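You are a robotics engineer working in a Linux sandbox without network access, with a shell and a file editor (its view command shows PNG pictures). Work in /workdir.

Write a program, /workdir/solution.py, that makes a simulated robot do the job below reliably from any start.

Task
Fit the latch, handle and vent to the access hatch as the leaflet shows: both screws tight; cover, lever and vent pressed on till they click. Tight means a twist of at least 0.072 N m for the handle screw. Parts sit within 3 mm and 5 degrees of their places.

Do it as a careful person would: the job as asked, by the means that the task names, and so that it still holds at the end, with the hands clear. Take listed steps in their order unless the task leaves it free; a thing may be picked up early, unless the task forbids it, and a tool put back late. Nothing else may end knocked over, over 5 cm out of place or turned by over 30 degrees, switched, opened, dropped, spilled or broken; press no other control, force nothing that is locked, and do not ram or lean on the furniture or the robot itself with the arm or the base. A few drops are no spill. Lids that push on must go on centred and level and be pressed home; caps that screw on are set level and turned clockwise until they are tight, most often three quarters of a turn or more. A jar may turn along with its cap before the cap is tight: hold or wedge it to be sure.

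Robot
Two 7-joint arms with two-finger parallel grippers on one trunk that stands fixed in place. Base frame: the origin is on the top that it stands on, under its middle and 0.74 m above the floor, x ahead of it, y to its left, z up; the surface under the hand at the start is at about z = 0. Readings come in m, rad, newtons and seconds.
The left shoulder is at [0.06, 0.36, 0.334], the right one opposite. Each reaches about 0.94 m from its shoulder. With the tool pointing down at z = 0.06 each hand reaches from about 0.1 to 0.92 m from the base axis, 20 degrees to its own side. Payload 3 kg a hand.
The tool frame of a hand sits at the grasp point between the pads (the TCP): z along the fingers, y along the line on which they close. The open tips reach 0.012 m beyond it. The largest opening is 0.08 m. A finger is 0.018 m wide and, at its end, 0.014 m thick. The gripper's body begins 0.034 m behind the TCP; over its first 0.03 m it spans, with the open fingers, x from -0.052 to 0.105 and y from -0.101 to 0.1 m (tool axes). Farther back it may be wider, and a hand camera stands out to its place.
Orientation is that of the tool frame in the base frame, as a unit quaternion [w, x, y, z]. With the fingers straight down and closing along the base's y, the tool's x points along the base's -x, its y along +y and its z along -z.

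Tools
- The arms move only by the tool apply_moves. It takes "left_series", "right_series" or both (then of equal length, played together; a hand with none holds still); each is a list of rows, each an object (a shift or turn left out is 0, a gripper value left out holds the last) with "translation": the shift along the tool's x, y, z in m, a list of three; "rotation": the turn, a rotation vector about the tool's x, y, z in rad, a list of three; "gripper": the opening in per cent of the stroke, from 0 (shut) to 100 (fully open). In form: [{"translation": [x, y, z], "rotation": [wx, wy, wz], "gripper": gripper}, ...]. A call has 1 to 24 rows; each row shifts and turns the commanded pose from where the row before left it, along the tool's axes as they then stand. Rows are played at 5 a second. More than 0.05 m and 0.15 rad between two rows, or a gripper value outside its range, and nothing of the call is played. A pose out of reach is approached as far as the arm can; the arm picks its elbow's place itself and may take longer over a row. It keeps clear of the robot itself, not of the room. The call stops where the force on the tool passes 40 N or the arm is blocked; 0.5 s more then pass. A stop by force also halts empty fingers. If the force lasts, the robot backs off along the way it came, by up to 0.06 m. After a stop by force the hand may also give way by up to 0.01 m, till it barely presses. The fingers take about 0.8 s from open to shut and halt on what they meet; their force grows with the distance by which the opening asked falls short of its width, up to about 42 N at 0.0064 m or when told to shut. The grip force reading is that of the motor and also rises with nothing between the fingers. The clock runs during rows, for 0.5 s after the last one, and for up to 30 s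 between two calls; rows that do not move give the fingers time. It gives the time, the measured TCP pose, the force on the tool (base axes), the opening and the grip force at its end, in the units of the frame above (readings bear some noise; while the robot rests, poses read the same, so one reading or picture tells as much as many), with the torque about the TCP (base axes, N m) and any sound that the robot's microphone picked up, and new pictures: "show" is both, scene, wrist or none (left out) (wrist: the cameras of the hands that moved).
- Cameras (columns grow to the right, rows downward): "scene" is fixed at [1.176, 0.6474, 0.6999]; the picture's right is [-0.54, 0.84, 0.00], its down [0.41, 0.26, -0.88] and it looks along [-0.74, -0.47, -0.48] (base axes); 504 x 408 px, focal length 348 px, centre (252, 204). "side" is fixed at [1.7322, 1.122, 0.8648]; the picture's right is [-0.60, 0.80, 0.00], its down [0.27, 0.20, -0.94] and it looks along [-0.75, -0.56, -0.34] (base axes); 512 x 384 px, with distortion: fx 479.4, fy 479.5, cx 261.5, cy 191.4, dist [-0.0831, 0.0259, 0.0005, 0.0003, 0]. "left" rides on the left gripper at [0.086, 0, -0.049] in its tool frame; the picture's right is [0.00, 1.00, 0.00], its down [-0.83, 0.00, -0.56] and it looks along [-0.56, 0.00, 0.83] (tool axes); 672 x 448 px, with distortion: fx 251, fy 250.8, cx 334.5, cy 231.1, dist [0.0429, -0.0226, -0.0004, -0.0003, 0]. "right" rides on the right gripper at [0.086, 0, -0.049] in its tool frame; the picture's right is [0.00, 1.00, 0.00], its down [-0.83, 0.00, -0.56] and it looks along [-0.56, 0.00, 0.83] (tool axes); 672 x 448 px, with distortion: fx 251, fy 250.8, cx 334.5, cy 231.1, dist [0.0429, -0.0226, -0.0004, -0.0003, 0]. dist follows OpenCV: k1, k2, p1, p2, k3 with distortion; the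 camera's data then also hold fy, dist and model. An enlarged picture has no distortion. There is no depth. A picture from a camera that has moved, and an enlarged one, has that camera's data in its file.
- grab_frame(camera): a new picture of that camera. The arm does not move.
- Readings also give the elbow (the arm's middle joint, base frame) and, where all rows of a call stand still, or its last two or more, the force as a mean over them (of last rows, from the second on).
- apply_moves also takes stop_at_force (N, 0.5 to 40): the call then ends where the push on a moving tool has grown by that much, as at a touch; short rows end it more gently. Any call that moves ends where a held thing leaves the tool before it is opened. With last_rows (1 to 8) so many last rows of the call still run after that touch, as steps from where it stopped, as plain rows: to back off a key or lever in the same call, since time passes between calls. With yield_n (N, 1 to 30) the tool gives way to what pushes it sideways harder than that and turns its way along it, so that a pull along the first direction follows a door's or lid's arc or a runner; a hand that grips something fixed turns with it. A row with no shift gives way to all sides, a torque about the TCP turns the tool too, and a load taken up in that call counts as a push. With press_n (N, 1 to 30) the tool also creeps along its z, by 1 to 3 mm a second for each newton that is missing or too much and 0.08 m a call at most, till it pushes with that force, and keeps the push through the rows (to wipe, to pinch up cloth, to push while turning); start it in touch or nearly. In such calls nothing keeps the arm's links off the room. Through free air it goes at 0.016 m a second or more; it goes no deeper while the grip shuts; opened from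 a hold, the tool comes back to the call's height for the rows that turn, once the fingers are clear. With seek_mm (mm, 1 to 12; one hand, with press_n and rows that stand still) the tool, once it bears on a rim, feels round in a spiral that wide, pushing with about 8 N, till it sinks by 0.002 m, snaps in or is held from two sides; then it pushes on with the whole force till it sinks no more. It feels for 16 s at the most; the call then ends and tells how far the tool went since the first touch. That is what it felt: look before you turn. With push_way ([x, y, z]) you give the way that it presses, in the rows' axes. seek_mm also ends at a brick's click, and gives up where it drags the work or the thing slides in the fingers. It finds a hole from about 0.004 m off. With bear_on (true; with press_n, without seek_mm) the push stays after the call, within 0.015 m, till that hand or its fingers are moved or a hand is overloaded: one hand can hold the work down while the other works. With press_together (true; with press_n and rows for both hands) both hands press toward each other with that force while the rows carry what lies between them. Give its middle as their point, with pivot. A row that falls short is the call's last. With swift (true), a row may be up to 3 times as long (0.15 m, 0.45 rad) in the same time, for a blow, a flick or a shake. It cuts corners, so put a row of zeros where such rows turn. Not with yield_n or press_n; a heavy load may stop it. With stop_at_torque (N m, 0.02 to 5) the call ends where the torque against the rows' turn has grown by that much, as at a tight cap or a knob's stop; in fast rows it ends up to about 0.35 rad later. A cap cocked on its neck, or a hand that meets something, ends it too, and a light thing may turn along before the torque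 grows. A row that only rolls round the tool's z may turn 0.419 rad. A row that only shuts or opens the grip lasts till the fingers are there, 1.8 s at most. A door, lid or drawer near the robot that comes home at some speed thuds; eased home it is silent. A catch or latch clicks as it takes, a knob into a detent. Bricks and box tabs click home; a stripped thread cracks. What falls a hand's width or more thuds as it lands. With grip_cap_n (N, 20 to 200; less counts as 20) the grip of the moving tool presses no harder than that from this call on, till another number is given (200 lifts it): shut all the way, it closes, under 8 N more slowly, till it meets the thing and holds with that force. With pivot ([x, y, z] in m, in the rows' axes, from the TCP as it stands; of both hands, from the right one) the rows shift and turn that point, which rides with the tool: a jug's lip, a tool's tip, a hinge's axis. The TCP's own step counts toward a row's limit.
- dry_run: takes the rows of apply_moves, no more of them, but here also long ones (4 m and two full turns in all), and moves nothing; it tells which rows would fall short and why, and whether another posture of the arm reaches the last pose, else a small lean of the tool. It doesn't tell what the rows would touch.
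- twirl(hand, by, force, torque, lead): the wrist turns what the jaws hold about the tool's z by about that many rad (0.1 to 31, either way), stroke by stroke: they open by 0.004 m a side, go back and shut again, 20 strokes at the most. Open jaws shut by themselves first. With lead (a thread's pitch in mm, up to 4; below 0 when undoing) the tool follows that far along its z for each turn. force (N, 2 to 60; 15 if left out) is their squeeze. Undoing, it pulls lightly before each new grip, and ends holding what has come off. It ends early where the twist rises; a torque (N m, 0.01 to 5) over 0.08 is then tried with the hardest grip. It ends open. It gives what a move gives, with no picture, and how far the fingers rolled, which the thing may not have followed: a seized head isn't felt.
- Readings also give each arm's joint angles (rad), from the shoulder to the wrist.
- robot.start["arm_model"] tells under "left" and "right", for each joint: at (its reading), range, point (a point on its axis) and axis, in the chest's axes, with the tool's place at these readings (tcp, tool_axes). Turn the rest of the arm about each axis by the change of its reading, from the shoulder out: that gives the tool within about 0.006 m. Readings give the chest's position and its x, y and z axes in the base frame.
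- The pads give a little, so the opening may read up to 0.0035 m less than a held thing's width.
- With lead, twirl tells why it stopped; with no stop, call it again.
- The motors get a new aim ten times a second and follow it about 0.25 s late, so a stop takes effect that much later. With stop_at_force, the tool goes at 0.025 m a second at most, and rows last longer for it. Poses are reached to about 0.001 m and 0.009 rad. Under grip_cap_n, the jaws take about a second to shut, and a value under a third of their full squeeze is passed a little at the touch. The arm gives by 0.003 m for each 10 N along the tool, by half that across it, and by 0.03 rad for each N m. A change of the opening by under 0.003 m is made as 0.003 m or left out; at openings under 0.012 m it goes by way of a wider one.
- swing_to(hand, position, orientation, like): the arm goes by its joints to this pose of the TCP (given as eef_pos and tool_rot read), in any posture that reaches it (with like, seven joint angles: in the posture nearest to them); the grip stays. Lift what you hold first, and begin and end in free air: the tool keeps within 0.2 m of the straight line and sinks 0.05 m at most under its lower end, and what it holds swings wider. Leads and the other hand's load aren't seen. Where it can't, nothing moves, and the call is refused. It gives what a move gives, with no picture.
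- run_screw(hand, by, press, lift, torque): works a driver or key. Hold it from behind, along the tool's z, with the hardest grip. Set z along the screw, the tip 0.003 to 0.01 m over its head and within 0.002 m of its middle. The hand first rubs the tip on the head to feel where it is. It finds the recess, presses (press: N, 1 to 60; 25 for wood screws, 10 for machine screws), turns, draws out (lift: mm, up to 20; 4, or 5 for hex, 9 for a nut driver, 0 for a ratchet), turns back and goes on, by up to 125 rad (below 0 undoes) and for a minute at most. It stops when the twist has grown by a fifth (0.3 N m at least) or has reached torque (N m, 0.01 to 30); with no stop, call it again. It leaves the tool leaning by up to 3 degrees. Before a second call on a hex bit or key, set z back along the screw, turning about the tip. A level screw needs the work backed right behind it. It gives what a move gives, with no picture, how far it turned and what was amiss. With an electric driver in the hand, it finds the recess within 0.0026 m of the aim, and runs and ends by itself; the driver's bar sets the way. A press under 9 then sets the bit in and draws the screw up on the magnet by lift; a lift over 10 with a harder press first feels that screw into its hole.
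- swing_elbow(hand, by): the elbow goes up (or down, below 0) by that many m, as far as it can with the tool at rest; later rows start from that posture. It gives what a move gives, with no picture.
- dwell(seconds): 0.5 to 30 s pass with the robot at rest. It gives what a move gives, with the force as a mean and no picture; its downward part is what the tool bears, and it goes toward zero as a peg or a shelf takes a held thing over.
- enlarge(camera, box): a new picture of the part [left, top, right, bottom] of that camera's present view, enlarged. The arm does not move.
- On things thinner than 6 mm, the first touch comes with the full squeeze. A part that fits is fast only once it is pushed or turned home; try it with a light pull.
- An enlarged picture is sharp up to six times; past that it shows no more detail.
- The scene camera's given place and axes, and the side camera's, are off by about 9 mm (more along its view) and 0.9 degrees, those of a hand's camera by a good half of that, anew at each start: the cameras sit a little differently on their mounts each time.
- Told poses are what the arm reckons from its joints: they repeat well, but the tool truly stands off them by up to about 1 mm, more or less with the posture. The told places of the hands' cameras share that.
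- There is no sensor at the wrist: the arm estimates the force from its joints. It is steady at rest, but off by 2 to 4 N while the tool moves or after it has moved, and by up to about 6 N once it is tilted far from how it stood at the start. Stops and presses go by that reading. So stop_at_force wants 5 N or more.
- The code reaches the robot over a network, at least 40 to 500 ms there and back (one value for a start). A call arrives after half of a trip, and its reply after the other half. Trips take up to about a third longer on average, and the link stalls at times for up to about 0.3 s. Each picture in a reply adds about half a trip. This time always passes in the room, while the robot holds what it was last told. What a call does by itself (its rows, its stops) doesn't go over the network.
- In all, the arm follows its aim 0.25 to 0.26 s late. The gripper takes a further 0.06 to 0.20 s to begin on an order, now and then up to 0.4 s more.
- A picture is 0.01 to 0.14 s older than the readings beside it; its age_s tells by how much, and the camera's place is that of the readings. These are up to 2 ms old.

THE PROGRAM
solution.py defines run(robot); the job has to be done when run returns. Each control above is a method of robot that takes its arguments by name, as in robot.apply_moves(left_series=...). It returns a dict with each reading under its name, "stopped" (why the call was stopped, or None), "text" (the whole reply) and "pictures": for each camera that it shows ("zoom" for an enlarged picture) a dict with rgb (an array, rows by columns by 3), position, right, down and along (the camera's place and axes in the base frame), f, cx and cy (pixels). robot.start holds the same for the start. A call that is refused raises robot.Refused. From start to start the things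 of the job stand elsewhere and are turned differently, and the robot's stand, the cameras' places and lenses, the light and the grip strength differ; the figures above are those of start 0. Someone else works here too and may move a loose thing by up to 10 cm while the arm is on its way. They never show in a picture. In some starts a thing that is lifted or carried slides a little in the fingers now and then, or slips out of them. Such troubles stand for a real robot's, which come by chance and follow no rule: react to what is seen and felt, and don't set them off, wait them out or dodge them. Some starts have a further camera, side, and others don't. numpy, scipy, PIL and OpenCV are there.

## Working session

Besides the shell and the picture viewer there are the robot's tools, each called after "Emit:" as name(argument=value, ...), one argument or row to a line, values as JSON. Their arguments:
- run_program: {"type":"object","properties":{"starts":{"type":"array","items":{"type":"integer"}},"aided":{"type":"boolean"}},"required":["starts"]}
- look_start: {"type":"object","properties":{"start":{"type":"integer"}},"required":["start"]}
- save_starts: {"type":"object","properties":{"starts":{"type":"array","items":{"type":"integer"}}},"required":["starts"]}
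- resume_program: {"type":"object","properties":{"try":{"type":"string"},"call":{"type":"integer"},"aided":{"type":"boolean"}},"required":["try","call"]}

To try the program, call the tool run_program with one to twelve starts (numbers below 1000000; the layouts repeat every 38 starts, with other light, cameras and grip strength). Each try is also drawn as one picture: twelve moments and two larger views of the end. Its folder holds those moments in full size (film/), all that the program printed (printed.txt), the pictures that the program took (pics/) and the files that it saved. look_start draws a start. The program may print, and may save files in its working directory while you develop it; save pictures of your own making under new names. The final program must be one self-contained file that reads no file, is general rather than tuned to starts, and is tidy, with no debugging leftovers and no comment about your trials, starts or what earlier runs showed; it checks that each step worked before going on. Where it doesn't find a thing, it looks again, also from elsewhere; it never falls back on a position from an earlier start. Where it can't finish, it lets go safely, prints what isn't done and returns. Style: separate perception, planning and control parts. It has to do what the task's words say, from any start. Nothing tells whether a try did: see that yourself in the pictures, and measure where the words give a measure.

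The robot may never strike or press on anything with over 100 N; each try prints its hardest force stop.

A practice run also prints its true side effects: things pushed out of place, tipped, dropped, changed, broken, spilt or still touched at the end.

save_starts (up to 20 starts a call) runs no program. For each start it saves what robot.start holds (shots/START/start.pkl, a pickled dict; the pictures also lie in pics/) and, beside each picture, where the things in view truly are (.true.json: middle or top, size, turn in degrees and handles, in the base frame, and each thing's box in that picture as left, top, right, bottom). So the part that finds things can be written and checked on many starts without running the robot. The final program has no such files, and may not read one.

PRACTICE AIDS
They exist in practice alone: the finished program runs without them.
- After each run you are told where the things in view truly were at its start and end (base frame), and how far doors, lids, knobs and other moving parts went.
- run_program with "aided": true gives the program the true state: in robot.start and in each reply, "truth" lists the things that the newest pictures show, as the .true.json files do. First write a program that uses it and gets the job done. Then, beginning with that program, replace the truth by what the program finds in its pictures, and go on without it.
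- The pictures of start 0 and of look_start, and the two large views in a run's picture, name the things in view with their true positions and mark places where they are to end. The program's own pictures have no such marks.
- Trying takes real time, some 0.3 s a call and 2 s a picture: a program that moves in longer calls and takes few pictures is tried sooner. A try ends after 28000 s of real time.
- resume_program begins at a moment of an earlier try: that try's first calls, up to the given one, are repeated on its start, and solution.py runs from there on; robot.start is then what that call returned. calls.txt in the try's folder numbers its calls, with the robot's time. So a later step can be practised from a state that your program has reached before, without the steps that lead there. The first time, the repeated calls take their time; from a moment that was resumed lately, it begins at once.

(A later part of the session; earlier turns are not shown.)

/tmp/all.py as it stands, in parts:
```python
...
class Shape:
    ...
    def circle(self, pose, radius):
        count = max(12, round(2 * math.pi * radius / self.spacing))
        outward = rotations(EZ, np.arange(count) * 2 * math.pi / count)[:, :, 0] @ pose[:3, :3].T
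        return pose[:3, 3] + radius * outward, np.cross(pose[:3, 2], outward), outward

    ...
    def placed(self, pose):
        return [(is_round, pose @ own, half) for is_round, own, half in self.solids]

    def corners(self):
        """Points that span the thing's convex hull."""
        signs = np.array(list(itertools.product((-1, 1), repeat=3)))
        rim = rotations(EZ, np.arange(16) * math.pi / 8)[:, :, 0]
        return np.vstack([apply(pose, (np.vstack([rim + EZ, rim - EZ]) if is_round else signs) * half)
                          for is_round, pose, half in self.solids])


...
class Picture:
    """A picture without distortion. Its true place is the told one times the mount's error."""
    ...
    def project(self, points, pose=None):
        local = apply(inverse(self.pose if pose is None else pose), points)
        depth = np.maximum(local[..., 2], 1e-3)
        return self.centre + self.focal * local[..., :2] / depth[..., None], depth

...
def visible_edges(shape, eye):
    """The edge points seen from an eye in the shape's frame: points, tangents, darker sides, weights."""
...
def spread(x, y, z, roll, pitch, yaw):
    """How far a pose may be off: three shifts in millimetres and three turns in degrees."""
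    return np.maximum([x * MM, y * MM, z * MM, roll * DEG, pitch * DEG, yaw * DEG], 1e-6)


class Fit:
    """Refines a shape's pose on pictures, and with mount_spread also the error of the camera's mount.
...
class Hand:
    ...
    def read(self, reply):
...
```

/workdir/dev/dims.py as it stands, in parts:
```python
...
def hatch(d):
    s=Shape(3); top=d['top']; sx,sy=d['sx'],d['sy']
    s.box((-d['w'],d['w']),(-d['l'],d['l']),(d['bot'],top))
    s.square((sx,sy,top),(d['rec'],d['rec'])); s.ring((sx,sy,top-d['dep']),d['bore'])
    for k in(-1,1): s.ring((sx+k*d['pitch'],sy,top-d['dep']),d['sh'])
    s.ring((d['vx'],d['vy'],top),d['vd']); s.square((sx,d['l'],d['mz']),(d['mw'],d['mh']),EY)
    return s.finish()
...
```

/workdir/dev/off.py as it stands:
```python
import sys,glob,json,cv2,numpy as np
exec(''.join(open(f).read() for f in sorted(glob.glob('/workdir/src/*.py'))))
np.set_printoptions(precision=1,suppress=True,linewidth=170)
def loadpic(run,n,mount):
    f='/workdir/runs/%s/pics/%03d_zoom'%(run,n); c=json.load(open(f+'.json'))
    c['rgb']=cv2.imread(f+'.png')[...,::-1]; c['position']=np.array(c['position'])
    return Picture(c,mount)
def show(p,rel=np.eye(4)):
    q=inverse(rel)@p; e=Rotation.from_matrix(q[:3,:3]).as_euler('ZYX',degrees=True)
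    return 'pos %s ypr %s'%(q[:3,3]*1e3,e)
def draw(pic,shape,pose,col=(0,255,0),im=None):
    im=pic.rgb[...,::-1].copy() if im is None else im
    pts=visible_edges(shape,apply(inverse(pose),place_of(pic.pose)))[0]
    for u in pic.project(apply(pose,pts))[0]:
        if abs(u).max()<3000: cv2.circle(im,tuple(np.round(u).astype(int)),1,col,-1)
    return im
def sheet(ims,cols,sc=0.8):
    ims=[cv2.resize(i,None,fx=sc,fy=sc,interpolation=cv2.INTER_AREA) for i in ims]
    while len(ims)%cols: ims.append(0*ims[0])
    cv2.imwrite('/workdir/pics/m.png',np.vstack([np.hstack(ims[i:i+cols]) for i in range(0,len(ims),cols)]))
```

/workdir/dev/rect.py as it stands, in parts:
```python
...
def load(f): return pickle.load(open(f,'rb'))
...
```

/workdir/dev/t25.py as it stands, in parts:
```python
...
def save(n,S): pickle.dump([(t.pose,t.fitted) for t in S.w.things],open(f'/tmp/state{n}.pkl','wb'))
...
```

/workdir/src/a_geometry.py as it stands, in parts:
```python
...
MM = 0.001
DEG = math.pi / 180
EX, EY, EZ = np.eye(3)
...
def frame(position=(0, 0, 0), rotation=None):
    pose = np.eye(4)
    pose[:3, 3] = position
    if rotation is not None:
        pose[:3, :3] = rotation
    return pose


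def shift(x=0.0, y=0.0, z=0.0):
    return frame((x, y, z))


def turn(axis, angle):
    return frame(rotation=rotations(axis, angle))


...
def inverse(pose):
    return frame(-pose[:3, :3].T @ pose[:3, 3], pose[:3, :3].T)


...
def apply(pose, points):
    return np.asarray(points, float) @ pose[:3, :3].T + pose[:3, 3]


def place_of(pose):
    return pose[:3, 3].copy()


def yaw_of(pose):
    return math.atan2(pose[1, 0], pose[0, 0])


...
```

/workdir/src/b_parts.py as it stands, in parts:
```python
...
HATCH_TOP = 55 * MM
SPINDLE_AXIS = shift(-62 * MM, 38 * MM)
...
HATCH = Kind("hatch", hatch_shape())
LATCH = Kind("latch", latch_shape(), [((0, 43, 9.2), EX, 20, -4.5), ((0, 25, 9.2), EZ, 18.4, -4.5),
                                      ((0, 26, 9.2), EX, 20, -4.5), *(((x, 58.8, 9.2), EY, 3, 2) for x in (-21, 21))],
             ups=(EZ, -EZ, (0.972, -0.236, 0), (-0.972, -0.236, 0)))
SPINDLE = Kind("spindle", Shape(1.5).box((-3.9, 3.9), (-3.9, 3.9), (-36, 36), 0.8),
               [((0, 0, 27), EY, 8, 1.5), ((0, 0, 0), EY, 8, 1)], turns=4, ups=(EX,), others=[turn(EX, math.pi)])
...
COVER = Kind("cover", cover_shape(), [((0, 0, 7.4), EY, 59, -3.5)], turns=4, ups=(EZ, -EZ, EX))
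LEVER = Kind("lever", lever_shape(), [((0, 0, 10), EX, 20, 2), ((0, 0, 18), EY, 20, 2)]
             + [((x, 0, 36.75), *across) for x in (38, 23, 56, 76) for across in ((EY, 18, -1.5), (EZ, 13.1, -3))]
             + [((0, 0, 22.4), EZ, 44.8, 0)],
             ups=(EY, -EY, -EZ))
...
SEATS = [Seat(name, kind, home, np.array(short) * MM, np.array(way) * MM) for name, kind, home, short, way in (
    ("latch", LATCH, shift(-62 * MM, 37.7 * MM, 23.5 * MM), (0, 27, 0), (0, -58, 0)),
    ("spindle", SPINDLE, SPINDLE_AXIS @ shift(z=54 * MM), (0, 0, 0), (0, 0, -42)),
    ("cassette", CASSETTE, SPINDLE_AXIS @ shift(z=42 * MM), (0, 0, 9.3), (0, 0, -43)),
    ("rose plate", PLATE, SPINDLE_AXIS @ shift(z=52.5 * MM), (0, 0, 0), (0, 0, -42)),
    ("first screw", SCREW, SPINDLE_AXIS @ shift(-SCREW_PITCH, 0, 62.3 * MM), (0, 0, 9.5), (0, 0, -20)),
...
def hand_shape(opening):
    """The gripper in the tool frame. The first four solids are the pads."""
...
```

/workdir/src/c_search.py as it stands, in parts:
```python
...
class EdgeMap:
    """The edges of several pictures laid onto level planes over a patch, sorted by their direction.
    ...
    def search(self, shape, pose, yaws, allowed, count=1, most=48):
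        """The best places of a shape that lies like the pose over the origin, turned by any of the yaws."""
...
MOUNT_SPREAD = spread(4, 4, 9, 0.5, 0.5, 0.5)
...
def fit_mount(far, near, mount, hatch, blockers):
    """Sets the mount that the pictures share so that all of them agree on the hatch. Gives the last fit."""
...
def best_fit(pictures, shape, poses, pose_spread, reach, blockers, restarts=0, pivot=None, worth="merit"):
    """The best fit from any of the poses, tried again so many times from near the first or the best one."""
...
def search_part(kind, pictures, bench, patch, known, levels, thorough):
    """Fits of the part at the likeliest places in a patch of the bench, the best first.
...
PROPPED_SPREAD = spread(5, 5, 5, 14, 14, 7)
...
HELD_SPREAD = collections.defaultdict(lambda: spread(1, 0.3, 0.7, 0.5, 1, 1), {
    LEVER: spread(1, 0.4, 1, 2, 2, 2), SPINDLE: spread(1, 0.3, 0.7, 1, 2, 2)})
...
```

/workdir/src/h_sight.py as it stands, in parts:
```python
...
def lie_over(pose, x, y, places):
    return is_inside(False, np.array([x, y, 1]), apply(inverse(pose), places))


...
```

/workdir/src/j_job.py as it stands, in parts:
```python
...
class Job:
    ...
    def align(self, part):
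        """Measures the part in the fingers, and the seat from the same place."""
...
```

View /workdir/pics/m.png

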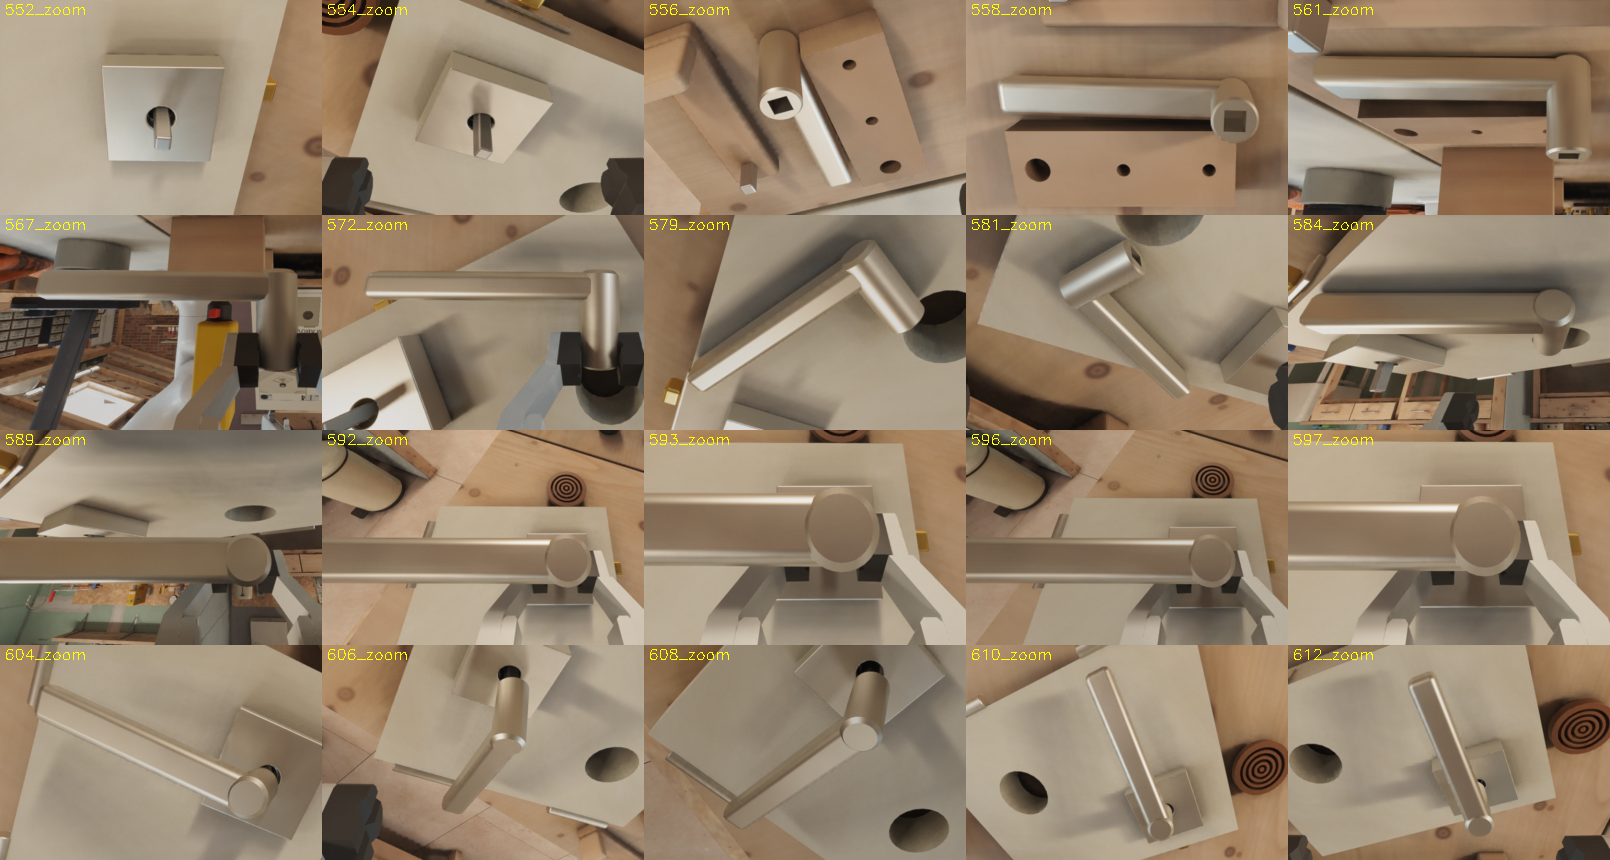

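```bash
cd /workdir && cat > dev/t104.py <<'E'
exec(open('/workdir/dev/off.py').read())
R='048_start421'; hatch,mount=np.load('/tmp/h421.npy')
home=hatch@SEATS[7].home
m2=np.eye(4)
ns=[16,19,21,23,26,29,32,34,37,42,45,47,50,52,55]
P=[loadpic(R,n,m2) for n in ns]
print([ (n,int(p.focal),(place_of(p.pose)*1e3).round()) for n,p in zip(ns,P)])
best=None
for h0 in [hatch]:
    e=EdgeMap(P[:12],np.eye(4),np.array([[0.2,-0.2],[0.9,0.6]]),4*MM)
    _,pose=e.search(HATCH.shape,np.eye(4),np.arange(180)*2*DEG,True,most=120)[0]
    f=max((Fit(P[:12],HATCH.shape,pose@turn(EZ,half),spread(8,8,0,0,0,3),r,[],mount_spread=MOUNT_SPREAD) for half in (0,math.pi) for r in (16*MM,30*MM)),key=lambda f:f.score)
    fit=fit_mount(P[:12],P[12:],m2,f.pose,[])
    print(fit.score,show(fit.pose),show(m2))
np.save('/tmp/m421.npy',m2)
for mt in (mount,m2):
  for x0 in (-3,0,2,4):
    p=loadpic(R,690,mt); tool=p.told@inverse(Hand.TOLD_MOUNT)
    held=inverse(tool)@home@shift((1-x0)*MM,0.4*MM,48*MM); s=''
    for n in (688,690,693,700,707,715,719,722,729):
        p=loadpic(R,n,mt); tool=p.told@inverse(Hand.TOLD_MOUNT); p.in_the_way=hand_shape(0.018).placed(tool)[:9]
        B=HATCH.shape.placed(hatch)
        fit=best_fit([p],LEVER.shape,[tool@held],HELD_SPREAD[LEVER],2.5*MM,B,4,tool)
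        held=inverse(tool)@fit.pose; q=inverse(held)
        s+=' %.1f/%.1f(%.2f)'%(q[0,3]*1e3,q[2,3]*1e3,fit.score)
    print(x0,s)
E
python dev/t104.py
```

```text
[(16, 961, array([177., 371., 455.])), (19, 680, array([441., 340., 327.])), (21, 675, array([688., 341., 326.])), (23, 676, array([687., 150., 326.])), (26, 679, array([437., 150., 327.])), (29, 609, array([192.,  68., 466.])), (32, 684, array([360.,  92., 387.])), (34, 531, array([567., 147., 277.])), (37, 481, array([820., 143., 277.])), (42, 545, array([805.,  72., 315.])), (45, 795, array([307., 306., 387.])), (47, 816, array([301., 326., 387.])), (50, 562, array([572., 126., 186.])), (52, 630, array([452., 126., 160.])), (55, 581, array([472., -24., 186.]))]
0.8303766954873381 pos [466.7  80.   -0. ] ypr [-170.6    0.     0. ] pos [-6.2 -0.8 -2.4] ypr [-0.1  0.1 -0. ]
-3  -1.4/17.4(0.67) -1.0/17.6(0.68) 0.2/17.9(0.68) 0.8/18.2(0.68) 1.1/18.4(0.68) 1.3/18.5(0.67) 1.5/18.7(0.67) 1.6/18.8(0.67) 1.6/18.6(0.66)
0  -0.8/18.0(0.69) -0.6/18.1(0.69) -0.8/17.9(0.70) -0.9/17.9(0.70) -1.1/17.7(0.70) -1.1/17.6(0.70) -1.2/17.7(0.68) -1.1/17.8(0.70) -1.1/17.6(0.69)
2  3.6/19.9(0.62) 1.7/19.3(0.65) 1.9/18.9(0.67) 1.9/18.9(0.68) 1.6/18.7(0.67) 1.7/18.7(0.67) 1.6/18.7(0.67) 1.7/18.8(0.67) 1.7/18.6(0.66)
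4  4.6/20.5(0.65) 5.7/21.1(0.66) 6.2/21.3(0.68) 6.5/21.5(0.68) 6.7/21.7(0.68) 6.9/21.8(0.68) 7.0/21.9(0.68) 7.0/21.9(0.68) 7.3/22.0(0.67)
-3  -2.6/17.6(0.65) -2.3/17.8(0.64) -0.3/17.3(0.67) 0.5/17.8(0.68) 0.9/18.0(0.68) 1.2/18.2(0.67) 1.5/18.5(0.67) 1.7/18.5(0.67) 1.7/18.3(0.66)
0  0.7/18.0(0.67) 1.3/18.3(0.67) 1.5/18.4(0.68) 1.6/18.5(0.68) 1.5/18.4(0.67) 1.7/18.4(0.67) 1.7/18.6(0.67) 1.9/18.7(0.67) 1.8/18.4(0.66)
2  1.8/18.7(0.67) 2.1/18.8(0.68) 2.0/18.7(0.67) 1.9/18.6(0.68) 1.7/18.5(0.67) 1.8/18.5(0.67) 1.9/18.7(0.67) 1.9/18.7(0.67) 1.8/18.5(0.66)
4  4.8/20.1(0.64) 5.7/20.9(0.65) 6.3/21.1(0.67) 6.6/21.3(0.68) 6.8/21.5(0.68) 7.0/21.6(0.68) 7.1/21.7(0.68) 7.1/21.7(0.69) 7.4/21.8(0.68)
```

```bash
cd /workdir && cat > dev/t105.py <<'E'
exec(open('/workdir/dev/off.py').read())
R='048_start421'; hatch,_=np.load('/tmp/h421.npy'); mt=np.load('/tmp/m421.npy')
home=hatch@SEATS[7].home; ims=[]
def crop(p,pose=None):
    k=6; x0,y0,w,h=292,372,112,75
    im=cv2.resize(p.rgb[y0:y0+h,x0:x0+w,::-1],None,fx=k,fy=k,interpolation=cv2.INTER_CUBIC); im=cv2.convertScaleAbs(im,alpha=1.6)
    if pose is not None:
        pts,_,_,wt=visible_edges(LEVER.shape,apply(inverse(pose),place_of(p.pose)))
        for u in p.project(apply(pose,pts))[0]:
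            if abs(u).max()<3000: cv2.circle(im,tuple(np.round((u-(x0,y0)+.5)*k-.5).astype(int)),2,(0,255,0),-1)
    return im
p=loadpic(R,693,mt); tool=p.told@inverse(Hand.TOLD_MOUNT); p.in_the_way=hand_shape(0.018).placed(tool)[:9]
ims=[crop(p)]
for x0,z0 in ((-1.1,17.6),(1.7,18.6),(7,21.7)):
    pose=tool@inverse(frame((x0*MM,-0.3*MM,z0*MM),Rotation.from_euler('ZYX',(1,-9,180),degrees=True).as_matrix()))
    f=Fit([p],LEVER.shape,pose,spread(.3,.4,.3,2,2,2),1.2*MM,[],tool); print('%.2f'%f.score,show(inverse(f.pose)@tool)); ims.append(crop(p,f.pose))
sheet(ims,2,1.0)
E
python dev/t105.py
```

```text
0.66 pos [-0.7 -0.3 17.3] ypr [  1.4 -10.1 179.8]
0.68 pos [ 1.7 -0.3 18.5] ypr [  1.4  -9.4 179.7]
0.62 pos [ 7.3 -0.9 21.5] ypr [  1.8 -10.6 178.3]
```

View /workdir/pics/m.png

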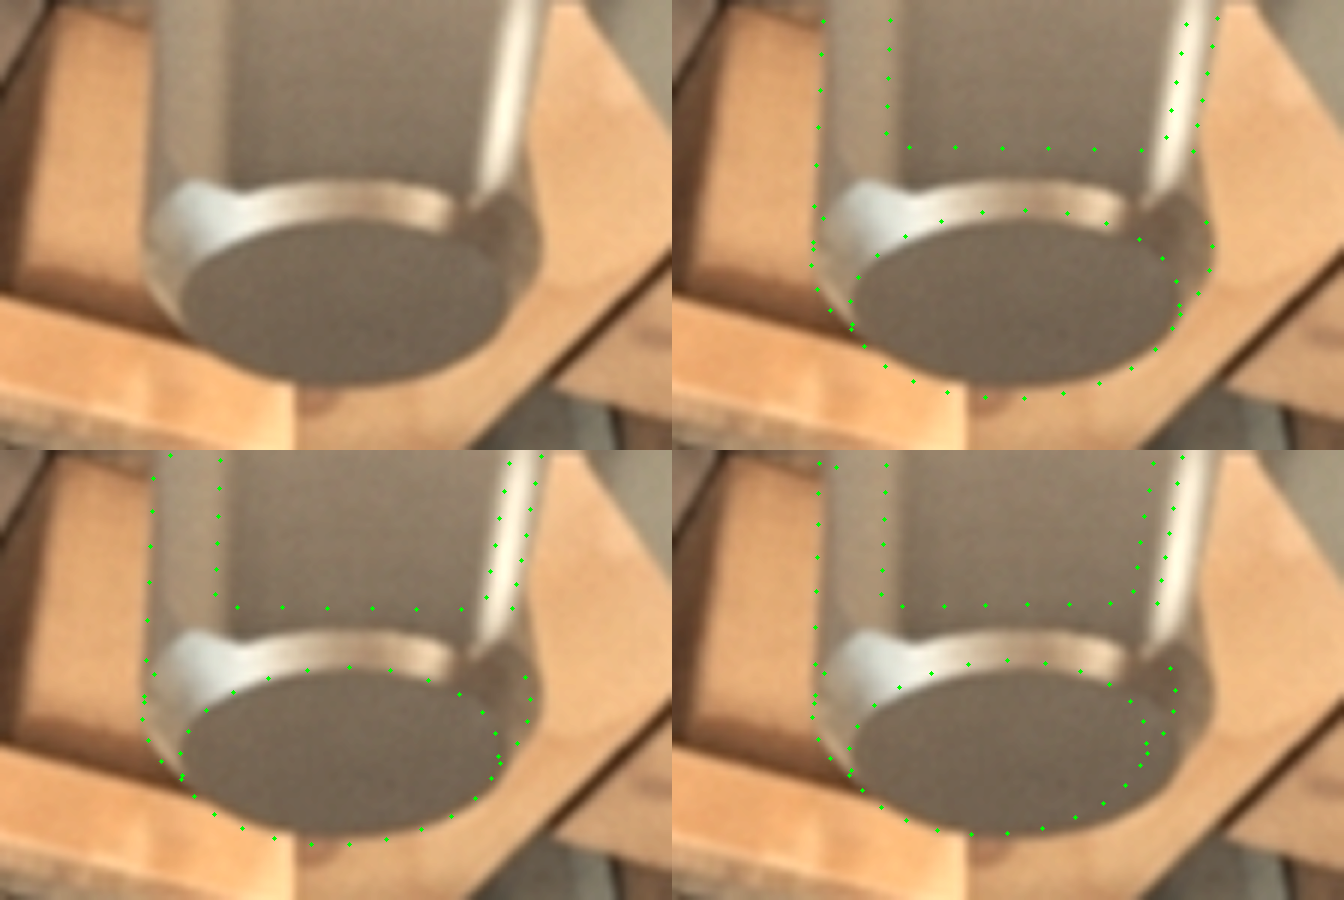

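```bash
cd /workdir && cat > dev/t106.py <<'E'
import glob,json,sys,cv2,numpy as np
ims=[]
for d in sorted(glob.glob('/workdir/runs/041_*')+glob.glob('/workdir/runs/048_*')):
    fs=sorted(glob.glob(d+'/pics/*_zoom.json'),key=lambda f:int(f.split('/')[-1][:-10]))
    ns=[int(f.split('/')[-1][:-10]) for f in fs]; F=[json.load(open(f))['f'] for f in fs]
    # pairs n,n+1 are align() calls; the last ones are the vent's, before them the lever's
    pairs=[(n,round(f)) for n,f in zip(ns,F) if n+1 in ns]
    print(d[-12:],pairs[-9:])
E
python dev/t106.py
```

```text
041_start400 [(755, 418), (762, 417), (769, 417), (776, 417), (783, 417), (809, 226), (812, 226), (838, 637), (841, 637)]
041_start401 [(336, 555), (367, 557), (370, 557), (430, 348), (433, 348), (454, 486), (457, 486), (485, 624), (488, 624)]
041_start402 [(899, 432), (930, 568), (933, 566), (1017, 346), (1020, 346), (1159, 476), (1162, 476), (1189, 595), (1192, 597)]
041_start403 [(530, 429), (561, 655), (564, 654), (620, 423), (623, 426), (645, 226), (648, 226), (674, 643), (677, 642)]
041_start404 [(413, 560), (443, 592), (446, 595), (497, 342), (500, 342), (522, 476), (525, 476), (575, 569), (578, 569)]
041_start405 [(913, 348), (916, 349), (1010, 490), (1013, 489), (1020, 490), (1027, 491), (1034, 490), (1068, 588), (1071, 588)]
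041_start406 [(369, 455), (399, 579), (402, 579), (532, 374), (535, 373), (633, 490), (636, 489), (662, 622), (665, 623)]
041_start407 [(358, 1511), (374, 1511), (385, 579), (415, 608), (418, 608), (453, 510), (456, 510), (482, 657), (485, 657)]
041_start408 [(398, 472), (428, 627), (431, 626), (470, 351), (473, 351), (495, 481), (498, 480), (524, 680), (527, 679)]
041_start409 [(376, 591), (407, 642), (410, 643), (445, 398), (448, 399), (469, 513), (472, 513), (498, 662), (501, 663)]
041_start410 [(428, 544), (479, 625), (482, 624), (516, 403), (519, 403), (542, 226), (545, 226), (572, 639), (575, 639)]
041_start411 [(386, 587), (491, 385), (494, 383), (611, 483), (672, 473), (679, 474), (682, 473), (710, 596), (713, 596)]
048_start412 [(566, 400), (573, 400), (580, 399), (618, 404), (621, 400), (712, 226), (715, 226), (743, 671), (746, 670)]
048_start413 [(345, 553), (377, 525), (380, 524), (447, 373), (450, 373), (472, 226), (475, 226), (504, 568), (507, 568)]
048_start414 [(436, 406), (466, 591), (469, 592), (529, 398), (532, 397), (554, 495), (557, 496), (586, 635), (589, 636)]
048_start415 [(344, 422), (376, 649), (379, 650), (444, 446), (448, 446), (474, 508), (477, 507), (507, 741), (510, 741)]
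048_start416 [(340, 1510), (356, 1511), (367, 451), (397, 558), (400, 558), (433, 481), (436, 481), (465, 697), (468, 695)]
048_start417 [(611, 362), (634, 226), (637, 226), (645, 226), (648, 226), (674, 444), (677, 444), (706, 533), (709, 532)]
048_start418 [(468, 446), (498, 572), (501, 572), (572, 383), (576, 384), (598, 481), (601, 480), (630, 603), (633, 602)]
048_start419 [(375, 401), (424, 596), (427, 596), (490, 379), (493, 379), (589, 226), (592, 226), (622, 617), (625, 618)]
048_start420 [(507, 499), (537, 556), (540, 556), (599, 373), (602, 373), (623, 226), (626, 226), (655, 588), (658, 589)]
048_start421 [(596, 336), (690, 226), (693, 226), (700, 226), (707, 226), (715, 226), (719, 226), (722, 226), (729, 226)]
048_start422 [(596, 412), (644, 560), (647, 560), (712, 379), (715, 380), (796, 465), (799, 465), (827, 610), (830, 610)]
048_start423 [(406, 464), (436, 623), (439, 621), (491, 399), (494, 398), (516, 503), (519, 502), (570, 622), (573, 621)]
```

```bash
cd /workdir && cat > dev/t107.py <<'E'
exec(open('/workdir/dev/off.py').read())
import pickle,os
CASES={'041_start400':812,'041_start403':648,'041_start410':545,'048_start412':715,'048_start413':475,'048_start417':637,'048_start419':592,'048_start420':626,'048_start421':693,
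 '041_start401':457,'041_start405':1013,'041_start411':682,'048_start414':557,'048_start416':436,'048_start422':799}
out={}
for R,n in list(CASES.items())[int(sys.argv[1])::2]:
    ns=sorted(int(f.split('/')[-1][:-10]) for f in glob.glob('/workdir/runs/%s/pics/*_zoom.json'%R))
    m=np.eye(4); P=[loadpic(R,k,m) for k in ns[:15]]
    def findh(P,ms):
        e=EdgeMap(P,np.eye(4),np.array([[0.1,-0.6],[1.0,0.7]]),4*MM)
        _,pose=e.search(HATCH.shape,np.eye(4),np.arange(180)*2*DEG,True,most=120)[0]
        return max((Fit(P,HATCH.shape,pose@turn(EZ,half),spread(8,8,0,0,0,3),r,[],mount_spread=ms) for half in (0,math.pi) for r in (16*MM,30*MM)),key=lambda f:f.score)
    fit=fit_mount(P[:12],P[12:],m,findh(P[:12],MOUNT_SPREAD).pose,[])
    later=[k for k in ns if k>n+1][:2]
    Q=[loadpic(R,k,m) for k in later]+[loadpic(R,n,m)]
    tool=Q[-1].told@inverse(Hand.TOLD_MOUNT)
    h=max((best_fit(Q,HATCH.shape,[frame((*tool[:2,3],0))@turn(EZ,yaw_of(tool)+a*90*DEG)@inverse(SPINDLE_AXIS)],spread(5,5,0,0,0,4),12*MM,[],6) for a in range(4)),key=lambda f:f.score)
    home=h.pose@SEATS[7].home
    print(R,'%.2f %.2f'%(fit.score,h.score),show(m),'tool',show(tool,home),flush=True)
    out[R]=(n,m,h.pose)
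pickle.dump(out,open('/tmp/lv%s.pkl'%sys.argv[1],'wb'))
E
python dev/t107.py 0 > /tmp/o0 2>&1 & python dev/t107.py 1 > /tmp/o1 2>&1; wait; cat /tmp/o0 /tmp/o1
```

```text
041_start400 0.90 0.56 pos [-1.3 -0.7 -4.2] ypr [-0.4 -0.1 -0.1] tool pos [ 0.1  0.5 46.1] ypr [ -0.4  -7.9 177.8]
041_start410 0.90 0.58 pos [-3.8 -3.3 -4.3] ypr [-0.3 -0.8 -0. ] tool pos [-0.9 -0.3 44.7] ypr [ -0.4  -8.  179.3]
048_start413 0.85 0.53 pos [1.6 0.6 6.5] ypr [0.5 0.  0.1] tool pos [-1.   1.  45.2] ypr [  -0.2   -9.2 -178.8]
048_start419 0.89 0.63 pos [-0.3 -3.  -0.2] ypr [-0.4  0.1  0.1] tool pos [-1.2  0.8 45.5] ypr [  -0.4   -8.5 -179.5]
048_start421 0.83 0.53 pos [-6.2 -0.8 -2.4] ypr [-0.1  0.1 -0. ] tool pos [ 1.9 -0.1 45.7] ypr [   0.8   -9.  -177.8]
041_start405 0.93 0.45 pos [-2.8  0.6 -6. ] ypr [ 0.  -0.7  0.3] tool pos [ 1.5  0.1 45.3] ypr [178.9   7.7 178.9]
048_start414 0.90 0.44 pos [ 0.6 -0.4 -3.6] ypr [-0.3 -0.3 -0.1] tool pos [-0.3 -0.5 45.9] ypr [179.8   7.6 179.7]
048_start422 0.91 0.46 pos [ 1.8  4.8 -0.5] ypr [ 0.2 -0.6 -0.4] tool pos [ 0.  -0.2 44.5] ypr [-179.6    7.1  178.6]
041_start403 0.85 0.54 pos [-0.   4.1 -6.2] ypr [-0.1 -0.3  0.2] tool pos [-1.2  0.7 42. ] ypr [   0.    -9.6 -179.3]
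048_start412 0.86 0.58 pos [-1.1  0.4 -9.5] ypr [-0.5  0.4  0.1] tool pos [-1.5 -1.1 45.7] ypr [ -1.   -8.8 179.6]
048_start417 0.89 0.47 pos [-1.3  5.  11.1] ypr [ 0.3 -0.3 -0.3] tool pos [-0.5 -0.1 42.5] ypr [  0.1  -8.4 180. ]
048_start420 0.85 0.54 pos [ 1.8 -1.9  3.2] ypr [ 0.4 -0.8  0.2] tool pos [-0.3  0.2 45.7] ypr [ -0.2  -7.8 180. ]
041_start401 0.91 0.45 pos [-1.   3.  -3.2] ypr [-0.1  0.2  0.4] tool pos [-0.6  0.7 42.4] ypr [ 180.    1. -179.]
041_start411 0.91 0.48 pos [-6.   0.2  2. ] ypr [-0.3 -0.2 -0.5] tool pos [ 0.9  0.  51.5] ypr [179.5   0.4 175.3]
048_start416 0.90 0.44 pos [-4.3  0.9  1.4] ypr [-0.1 -0.2  0. ] tool pos [ 0.7  0.3 46.6] ypr [-178.6   -8.   179.6]
```

```bash
cd /workdir && cat > dev/t108.py <<'E'
exec(open('/workdir/dev/off.py').read())
import pickle
C={**pickle.load(open('/tmp/lv0.pkl','rb')),**pickle.load(open('/tmp/lv1.pkl','rb'))}
def closeup(p,pts,margin):
    px,d=p.project(pts); lo,hi=px.min(0),px.max(0); half=(hi-lo)/2+margin*p.focal/d.min()
    k=np.clip(1/(2*half/p.size).max(),1,6*226/p.focal); half=p.size/2/k; mid=np.clip((lo+hi)/2,half,p.size-half); o=mid-half
    M=np.array([[k,0,-o[0]*k],[0,k,-o[1]*k]]); rgb=cv2.warpAffine(p.rgb,M,tuple(p.size),flags=cv2.INTER_CUBIC)
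    c=(p.centre-o)*k+0.5
    q=Picture(dict(rgb=rgb,f=p.focal*k,cx=c[0],cy=c[1],right=p.told[:3,0],down=p.told[:3,1],along=p.told[:3,2],position=p.told[:3,3]),p.mount); q.in_the_way=p.in_the_way
    return q
NECK=LEVER.corners[LEVER.corners[:,0]<0.011]
for R,(n,m,h) in sorted(C.items(),key=lambda kv:loadpic(kv[0],kv[1][0],None).focal)[int(sys.argv[1])::2]:
    p=loadpic(R,n,m); tool=p.told@inverse(Hand.TOLD_MOUNT); p.in_the_way=hand_shape(0.018).placed(tool)[:9]
    home=h@SEATS[7].home; B=HATCH.shape.placed(h)
    nominal=home@shift(z=25*MM)
    if R.endswith('421'): nominal=nominal@shift(2.7*MM,0,2.5*MM)
    print(R,int(p.focal))
    for mode in (0,1):
        s=''
        for x0 in (-5,-2.5,0,2.5,5):
            pose=nominal@shift(x0*MM,0,0.45*x0*MM)
            P=[p]+[closeup(p,apply(pose,NECK),6*MM)]*mode
            for it in range(3):
                fit=best_fit(P,LEVER.shape,[pose],HELD_SPREAD[LEVER],2.5*MM,B,4,tool); pose=fit.pose
            q=inverse(home)@pose; s+='  %5.1f %4.1f (%.2f)'%(q[0,3]*1e3,q[1,3]*1e3,fit.score)
        print('  ',mode,s,flush=True)
E
python dev/t108.py 0 > /tmp/o0 2>&1 & python dev/t108.py 1 > /tmp/o1 2>&1; wait; cat /tmp/o0 /tmp/o1
```

```text
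041_start400 226
   0    -0.2  0.4 (0.80)    0.2  0.7 (0.81)    0.4  0.8 (0.81)    0.5  0.7 (0.81)    0.7  0.9 (0.80)
   1     0.4  0.4 (0.81)    0.4  0.4 (0.81)    0.4  0.4 (0.81)    0.4  0.4 (0.81)    0.4  0.4 (0.81)
048_start413 226
   0    -3.0 -0.5 (0.69)   -2.8 -0.5 (0.70)   -0.3 -1.1 (0.70)   -0.2 -1.2 (0.70)   -0.0 -1.3 (0.69)
   1    -2.7 -0.9 (0.65)   -2.7 -0.8 (0.65)   -0.2 -0.5 (0.67)   -0.2 -0.5 (0.67)   -0.3 -0.5 (0.67)
048_start421 226
   0    -7.0  3.1 (0.65)   -0.0  1.0 (0.68)    3.2  1.1 (0.70)    6.1 -1.1 (0.67)    6.4 -1.0 (0.67)
   1    -5.1  4.1 (0.65)    3.0  1.0 (0.63)    2.3  1.9 (0.66)    3.1  1.4 (0.65)    6.7 -2.2 (0.64)
048_start412 226
   0    -2.6 -1.2 (0.64)   -1.6 -1.4 (0.65)   -1.3 -1.3 (0.66)    2.1  2.1 (0.65)    2.5  1.9 (0.64)
   1    -1.3 -1.4 (0.61)   -0.9 -1.7 (0.60)   -0.3 -1.8 (0.61)    2.4  1.6 (0.61)    2.5  1.6 (0.61)
048_start420 226
   0     0.3 -0.1 (0.74)    0.4 -0.1 (0.74)    0.6 -0.1 (0.74)    0.7 -0.2 (0.74)    0.8 -0.1 (0.74)
   1     0.8 -0.4 (0.74)    0.8 -0.4 (0.74)    0.8 -0.4 (0.74)    0.8 -0.4 (0.74)    0.8 -0.4 (0.74)
041_start411 473
   0    -6.6  0.8 (0.39)    0.0  0.3 (0.45)   -0.5  0.1 (0.50)    4.3  1.2 (0.52)    0.2  0.3 (0.80)
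   1    -5.3 -0.9 (0.43)    1.0  0.4 (0.45)   -0.6  0.1 (0.51)    4.2  1.1 (0.53)    0.2  0.3 (0.81)
041_start401 486
   0     1.9  0.4 (0.61)   -0.2  0.8 (0.83)   -0.2  0.8 (0.82)   -3.3  0.8 (0.76)    1.2  0.6 (0.66)
   1     2.2  0.8 (0.61)   -0.3  0.8 (0.82)   -0.3  0.8 (0.82)   -3.3  0.8 (0.76)   -0.8  0.7 (0.69)
048_start414 495
   0     0.6 -0.4 (0.55)    0.6 -0.4 (0.83)    0.6 -0.4 (0.83)   -2.7 -0.4 (0.79)   -2.4 -0.5 (0.79)
   1     0.8 -0.4 (0.55)    0.6 -0.4 (0.82)    0.5 -0.4 (0.83)   -2.7 -0.4 (0.79)   -2.4 -0.5 (0.79)
041_start410 226
   0    -0.4 -0.3 (0.71)   -0.2 -0.2 (0.71)    0.1 -0.1 (0.71)    0.2  0.1 (0.71)    0.4  0.2 (0.72)
   1     0.3 -0.3 (0.71)    0.3 -0.3 (0.71)    0.3 -0.3 (0.71)    0.3 -0.2 (0.71)    0.3 -0.2 (0.71)
048_start419 226
   0    -1.7 -1.0 (0.70)   -1.4 -1.0 (0.71)   -1.2 -1.1 (0.72)   -0.8 -1.5 (0.71)    2.6 -2.4 (0.70)
   1    -1.3 -0.4 (0.68)   -1.3 -0.5 (0.68)   -1.3 -0.5 (0.68)   -1.3 -0.4 (0.69)    2.0 -3.3 (0.67)
041_start403 226
   0    -0.3 -0.2 (0.75)   -0.2 -0.3 (0.75)   -0.0 -0.4 (0.75)    0.1 -0.4 (0.75)    2.5 -0.7 (0.75)
   1     0.1  0.1 (0.73)    0.1 -0.1 (0.73)    0.1 -0.1 (0.73)    0.1 -0.1 (0.73)    2.4 -1.0 (0.71)
048_start417 226
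   0     0.0 -0.3 (0.68)    0.1 -0.2 (0.68)    0.1 -0.2 (0.68)    0.2 -0.2 (0.68)    0.2 -0.2 (0.68)
   1     0.2 -0.3 (0.67)    0.2 -0.3 (0.67)    0.2 -0.3 (0.67)    0.2 -0.3 (0.67)    0.2 -0.3 (0.67)
048_start422 464
   0    -1.5 -0.4 (0.45)    0.6 -0.3 (0.84)    0.5 -0.3 (0.85)   -2.5 -0.3 (0.77)   -2.6 -0.3 (0.77)
   1     5.0  0.0 (0.53)    0.5 -0.3 (0.85)    0.5 -0.3 (0.84)   -2.6 -0.3 (0.77)   -2.6 -0.3 (0.77)
048_start416 480
   0    -4.3 -0.5 (0.41)    1.4  0.7 (0.54)    0.1  0.5 (0.90)   -1.7  0.3 (0.66)   -2.0  0.2 (0.64)
   1    -4.9 -0.4 (0.41)    0.4  0.6 (0.56)    0.1  0.6 (0.89)   -1.7  0.3 (0.66)   -1.9  0.2 (0.64)
041_start405 489
   0    -5.8 -0.5 (0.49)    0.9  0.3 (0.88)    0.8  0.3 (0.89)   -2.7  0.2 (0.80)   -2.1  0.3 (0.80)
   1    -0.0  0.3 (0.54)    0.9  0.3 (0.89)    0.9  0.3 (0.89)   -2.6  0.2 (0.82)    3.7  0.9 (0.60)
```

```bash
cd /workdir && cat > dev/t109.py <<'E'
exec(open('/workdir/dev/off.py').read())
import time
R='048_start421'; hatch,_=np.load('/tmp/h421.npy'); mt=np.load('/tmp/m421.npy'); lev=np.load('/tmp/l421.npy')
home=hatch@SEATS[7].home
known=[(HATCH.shape,hatch),(COVER.shape,hatch@SEATS[6].home),(SPINDLE.shape,hatch@SEATS[1].home),(LATCH.shape,hatch@SEATS[0].home)]
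B=[s for sh,p in known for s in sh.placed(p)]
ns=sorted(int(f.split('/')[-1][:-10]) for f in glob.glob('/workdir/runs/%s/pics/*_zoom.json'%R))
ns=[n for n in ns if 744<=n<=830]
print([(n,int(loadpic(R,n,mt).focal)) for n in ns])
def on(places): return lie_over(hatch,0.125,0.095,places)
mid=apply(lev,LEVER.middle)[:2]
for name,sel,r in (('close',(744,746),0.09),('around',(748,750,752),0.13),('scan',[n for n in ns if 767<=n<=792],0.13)):
    P=[loadpic(R,n,mt) for n in sel]
    for th in (False,True):
        t=time.time(); fits=search_part(LEVER,P,np.eye(4),np.array([mid-r,mid+r]),known,[(HATCH_TOP,on,True)],th)
        print(name,th,'%.1fs'%(time.time()-t))
        for f in fits[:3]: print('    %.2f'%f.merit,show(f.pose,home))
for sel in ((744,746),(754,757),(759,761),(746,754)):
    P=[loadpic(R,n,mt) for n in sel]; f=best_fit(P,LEVER.shape,[lev],0.6*PROPPED_SPREAD,4*MM,B,8); print(sel,'%.2f %.2f'%(f.score,f.merit),show(f.pose,home))
E
python dev/t109.py
```

```text
[(744, 483), (746, 851), (748, 468), (750, 512), (752, 384), (754, 796), (757, 642), (759, 628), (761, 753), (763, 307), (765, 343), (767, 441), (769, 525), (771, 496), (773, 486), (775, 623), (777, 496), (780, 693), (782, 482), (785, 645), (787, 569), (789, 589), (791, 644), (793, 569), (795, 1090), (797, 759), (799, 641), (801, 668), (804, 793), (806, 742), (808, 612), (810, 320), (812, 299), (814, 609), (816, 714), (818, 700), (820, 487), (822, 624), (824, 495), (828, 1212)]
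close False 1.5s
    0.33 pos [27.5  0.3 42.8] ypr [ -0.1   7.4 177.1]
    0.33 pos [ 10.4  -5.  -13.3] ypr [-0.2 14.6 -5.4]
    0.33 pos [107.9  -2.9 -40.4] ypr [179.  -15.2   0.8]
close True 1.5s
    0.33 pos [27.5  0.3 42.8] ypr [ -0.1   7.4 177.1]
    0.33 pos [ 10.4  -5.  -13.3] ypr [-0.2 14.6 -5.4]
    0.33 pos [107.9  -2.9 -40.4] ypr [179.  -15.2   0.8]
around False 2.1s
    0.43 pos [106.6   4.6 -35.8] ypr [178.7 -21.4 -10.1]
    0.38 pos [122.4 -36.4 -11.2] ypr [177.6 -17.5  66.5]
    0.37 pos [112.2   5.9 -39.4] ypr [176.1 -15.2 -11.1]
around True 2.0s
    0.43 pos [106.6   4.6 -35.8] ypr [178.7 -21.4 -10.1]
    0.38 pos [122.4 -36.4 -11.2] ypr [177.6 -17.5  66.5]
    0.37 pos [112.2   5.9 -39.4] ypr [176.1 -15.2 -11.1]
scan False 2.6s
    0.60 pos [126.7 -36.4 -15. ] ypr [179.4 -23.8  67.5]
    0.59 pos [122.4 -37.1 -10.8] ypr [179.3 -23.4  68. ]
    0.53 pos [105.9   7.4 -39.2] ypr [178.8 -23.1 -13. ]
scan True 2.3s
    0.60 pos [126.7 -36.4 -15. ] ypr [179.4 -23.8  67.5]
    0.59 pos [122.4 -37.1 -10.8] ypr [179.3 -23.4  68. ]
    0.53 pos [105.9   7.4 -39.2] ypr [178.8 -23.1 -13. ]
(744, 746) 0.57 0.57 pos [11.4  0.4  1.9] ypr [-0.9 23.4  0.1]
(754, 757) 0.61 0.61 pos [11.2  0.2  1.7] ypr [-1.2 23.7  0. ]
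(759, 761) 0.60 0.60 pos [10.3  1.4  0.8] ypr [-1.2 23.4 -0. ]
(746, 754) 0.65 0.65 pos [11.5  0.2  1.9] ypr [-1.  23.4 -0.1]
```

```bash
cd /workdir && cat dev/ed.py; grep -n "sightings\|searched" src/*.py; grep -n "class Thing" -A22 src/*.py; grep -n "class Kind" -A32 src/b_parts.py src/b_models.py | head -60
```

```text
def sub(f,old,new,count=1):
    p='/workdir/src/'+f+'.py' if '/' not in f else f; s=open(p).read(); assert s.count(old)>=1,(f,old); assert count!=1 or s.count(old)==1,('many',f,old); open(p,'w').write(s.replace(old,new))
def between(f,a,b,new):
    p='/workdir/src/'+f+'.py' if '/' not in f else f; s=open(p).read(); i=s.index(a); j=len(s) if b is None else s.index(b,i+1); open(p,'w').write(s[:i]+new+s[j:])
src/e_planning.py:30:        self.presses = self.misses = self.sightings = 0
src/e_planning.py:33:        self.searched = []
src/h_sight.py:201:            return fit.merit - 0.15 * sum(np.linalg.norm(middle - place) < 12 * MM for place in part.searched)
src/h_sight.py:208:                    part.searched.append(apply(fit.pose, part.kind.middle))
src/h_sight.py:219:        part.sightings += 1
src/h_sight.py:227:        if best is None or best.merit < (self.PLAIN if part.kind is SCREW and part.sightings > 2 else sure):
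src/i_handling.py:39:        thing.taken_from, thing.pose, thing.sightings = thing.pose, None, 0
src/e_planning.py:23:class Thing:
src/e_planning.py-24-    """A part with its last known pose, which is None while it is lost or held."""
src/e_planning.py-25-
src/e_planning.py-26-    def __init__(self, name, kind, pose=None, seat=None):
src/e_planning.py-27-        self.name, self.kind, self.pose, self.seat = name, kind, pose, seat
src/e_planning.py-28-        self.fitted = False
src/e_planning.py-29-        self.is_tight = False
src/e_planning.py-30-        self.presses = self.misses = self.sightings = 0
src/e_planning.py-31-        self.taken_from = None
src/e_planning.py-32-        self.last_place = None
src/e_planning.py-33-        self.searched = []
src/e_planning.py-34-
src/e_planning.py-35-    @property
src/e_planning.py-36-    def middle(self):
src/e_planning.py-37-        return apply(self.pose, self.kind.middle)
src/e_planning.py-38-
src/e_planning.py-39-
src/e_planning.py-40-class World:
src/e_planning.py-41-    """What is known about the room."""
src/e_planning.py-42-
src/e_planning.py-43-    MAST = (False, shift(-0.03, 0, 0.5), np.array([0.11, 0.07, 0.5]))
src/e_planning.py-44-    UNSEEN = (False, shift(0.85, 0, 0), np.array([0.65, 1.2, 0.37]))
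src/e_planning.py-45-    BENCH_TOP = np.array([[-0.2, -0.1], [0.57, 0.27]])
src/b_parts.py:3:class Kind:
src/b_parts.py-4-    """A sort of part: its shape, its symmetries, where it can be pinched and how it can lie.
src/b_parts.py-5-
src/b_parts.py-6-    A pinch is a point, the line along which the fingers close, the width there, and how far
src/b_parts.py-7-    the tips have to reach past the point for a safe hold (below zero they may stay short of it).
src/b_parts.py-8-    A round part is the same after any turn about its z axis.
src/b_parts.py-9-    """
src/b_parts.py-10-
src/b_parts.py-11-    def __init__(self, name, shape, pinches=(), turns=1, is_round=False, ups=(EZ,), others=()):
src/b_parts.py-12-        self.name, self.shape, self.is_round = name, shape.finish(), is_round
src/b_parts.py-13-        self.pinches = [(np.array(point) * MM, unit(axis), width * MM, past * MM)
src/b_parts.py-14-                        for point, axis, width, past in pinches]
src/b_parts.py-15-        self.turns, turns = turns, 24 if is_round else turns
src/b_parts.py-16-        self.symmetries = [other @ turn(EZ, 2 * math.pi * i / turns) for other in (np.eye(4), *others)
src/b_parts.py-17-                           for i in range(turns)]
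src/b_parts.py-18-        self.corners = shape.corners()
src/b_parts.py-19-        self.middle = (self.corners.min(0) + self.corners.max(0)) / 2
src/b_parts.py-20-        self.radius = np.linalg.norm(self.corners - self.middle, axis=1).max()
src/b_parts.py-21-        self.ups = [unit(up) for up in ups]
src/b_parts.py-22-
src/b_parts.py-23-    def lying(self, up, x, y, yaw, level=0.0):
src/b_parts.py-24-        """The pose in which the part rests on a level top with that side up and its middle over x, y."""
src/b_parts.py-25-        rotation = rotations(EZ, yaw) @ axes_from(up, EY if abs(up[1]) < 0.9 else EZ).T
src/b_parts.py-26-        middle = rotation @ self.middle
src/b_parts.py-27-        return frame((x - middle[0], y - middle[1], level - (self.corners @ up).min()), rotation)
src/b_parts.py-28-
src/b_parts.py-29-
src/b_parts.py-30-HATCH_TOP = 55 * MM
src/b_parts.py-31-SPINDLE_AXIS = shift(-62 * MM, 38 * MM)
src/b_parts.py-32-VENT_AXIS = shift(62 * MM, -22 * MM)
src/b_parts.py-33-SCREW_PITCH = 19.5 * MM
src/b_parts.py-34-SCREW_TOP = 4 * MM * EZ
src/b_parts.py-35-# The walls around the hatch's holes by which it can be dragged: where, along which yaw, and the opening to do it with.
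```

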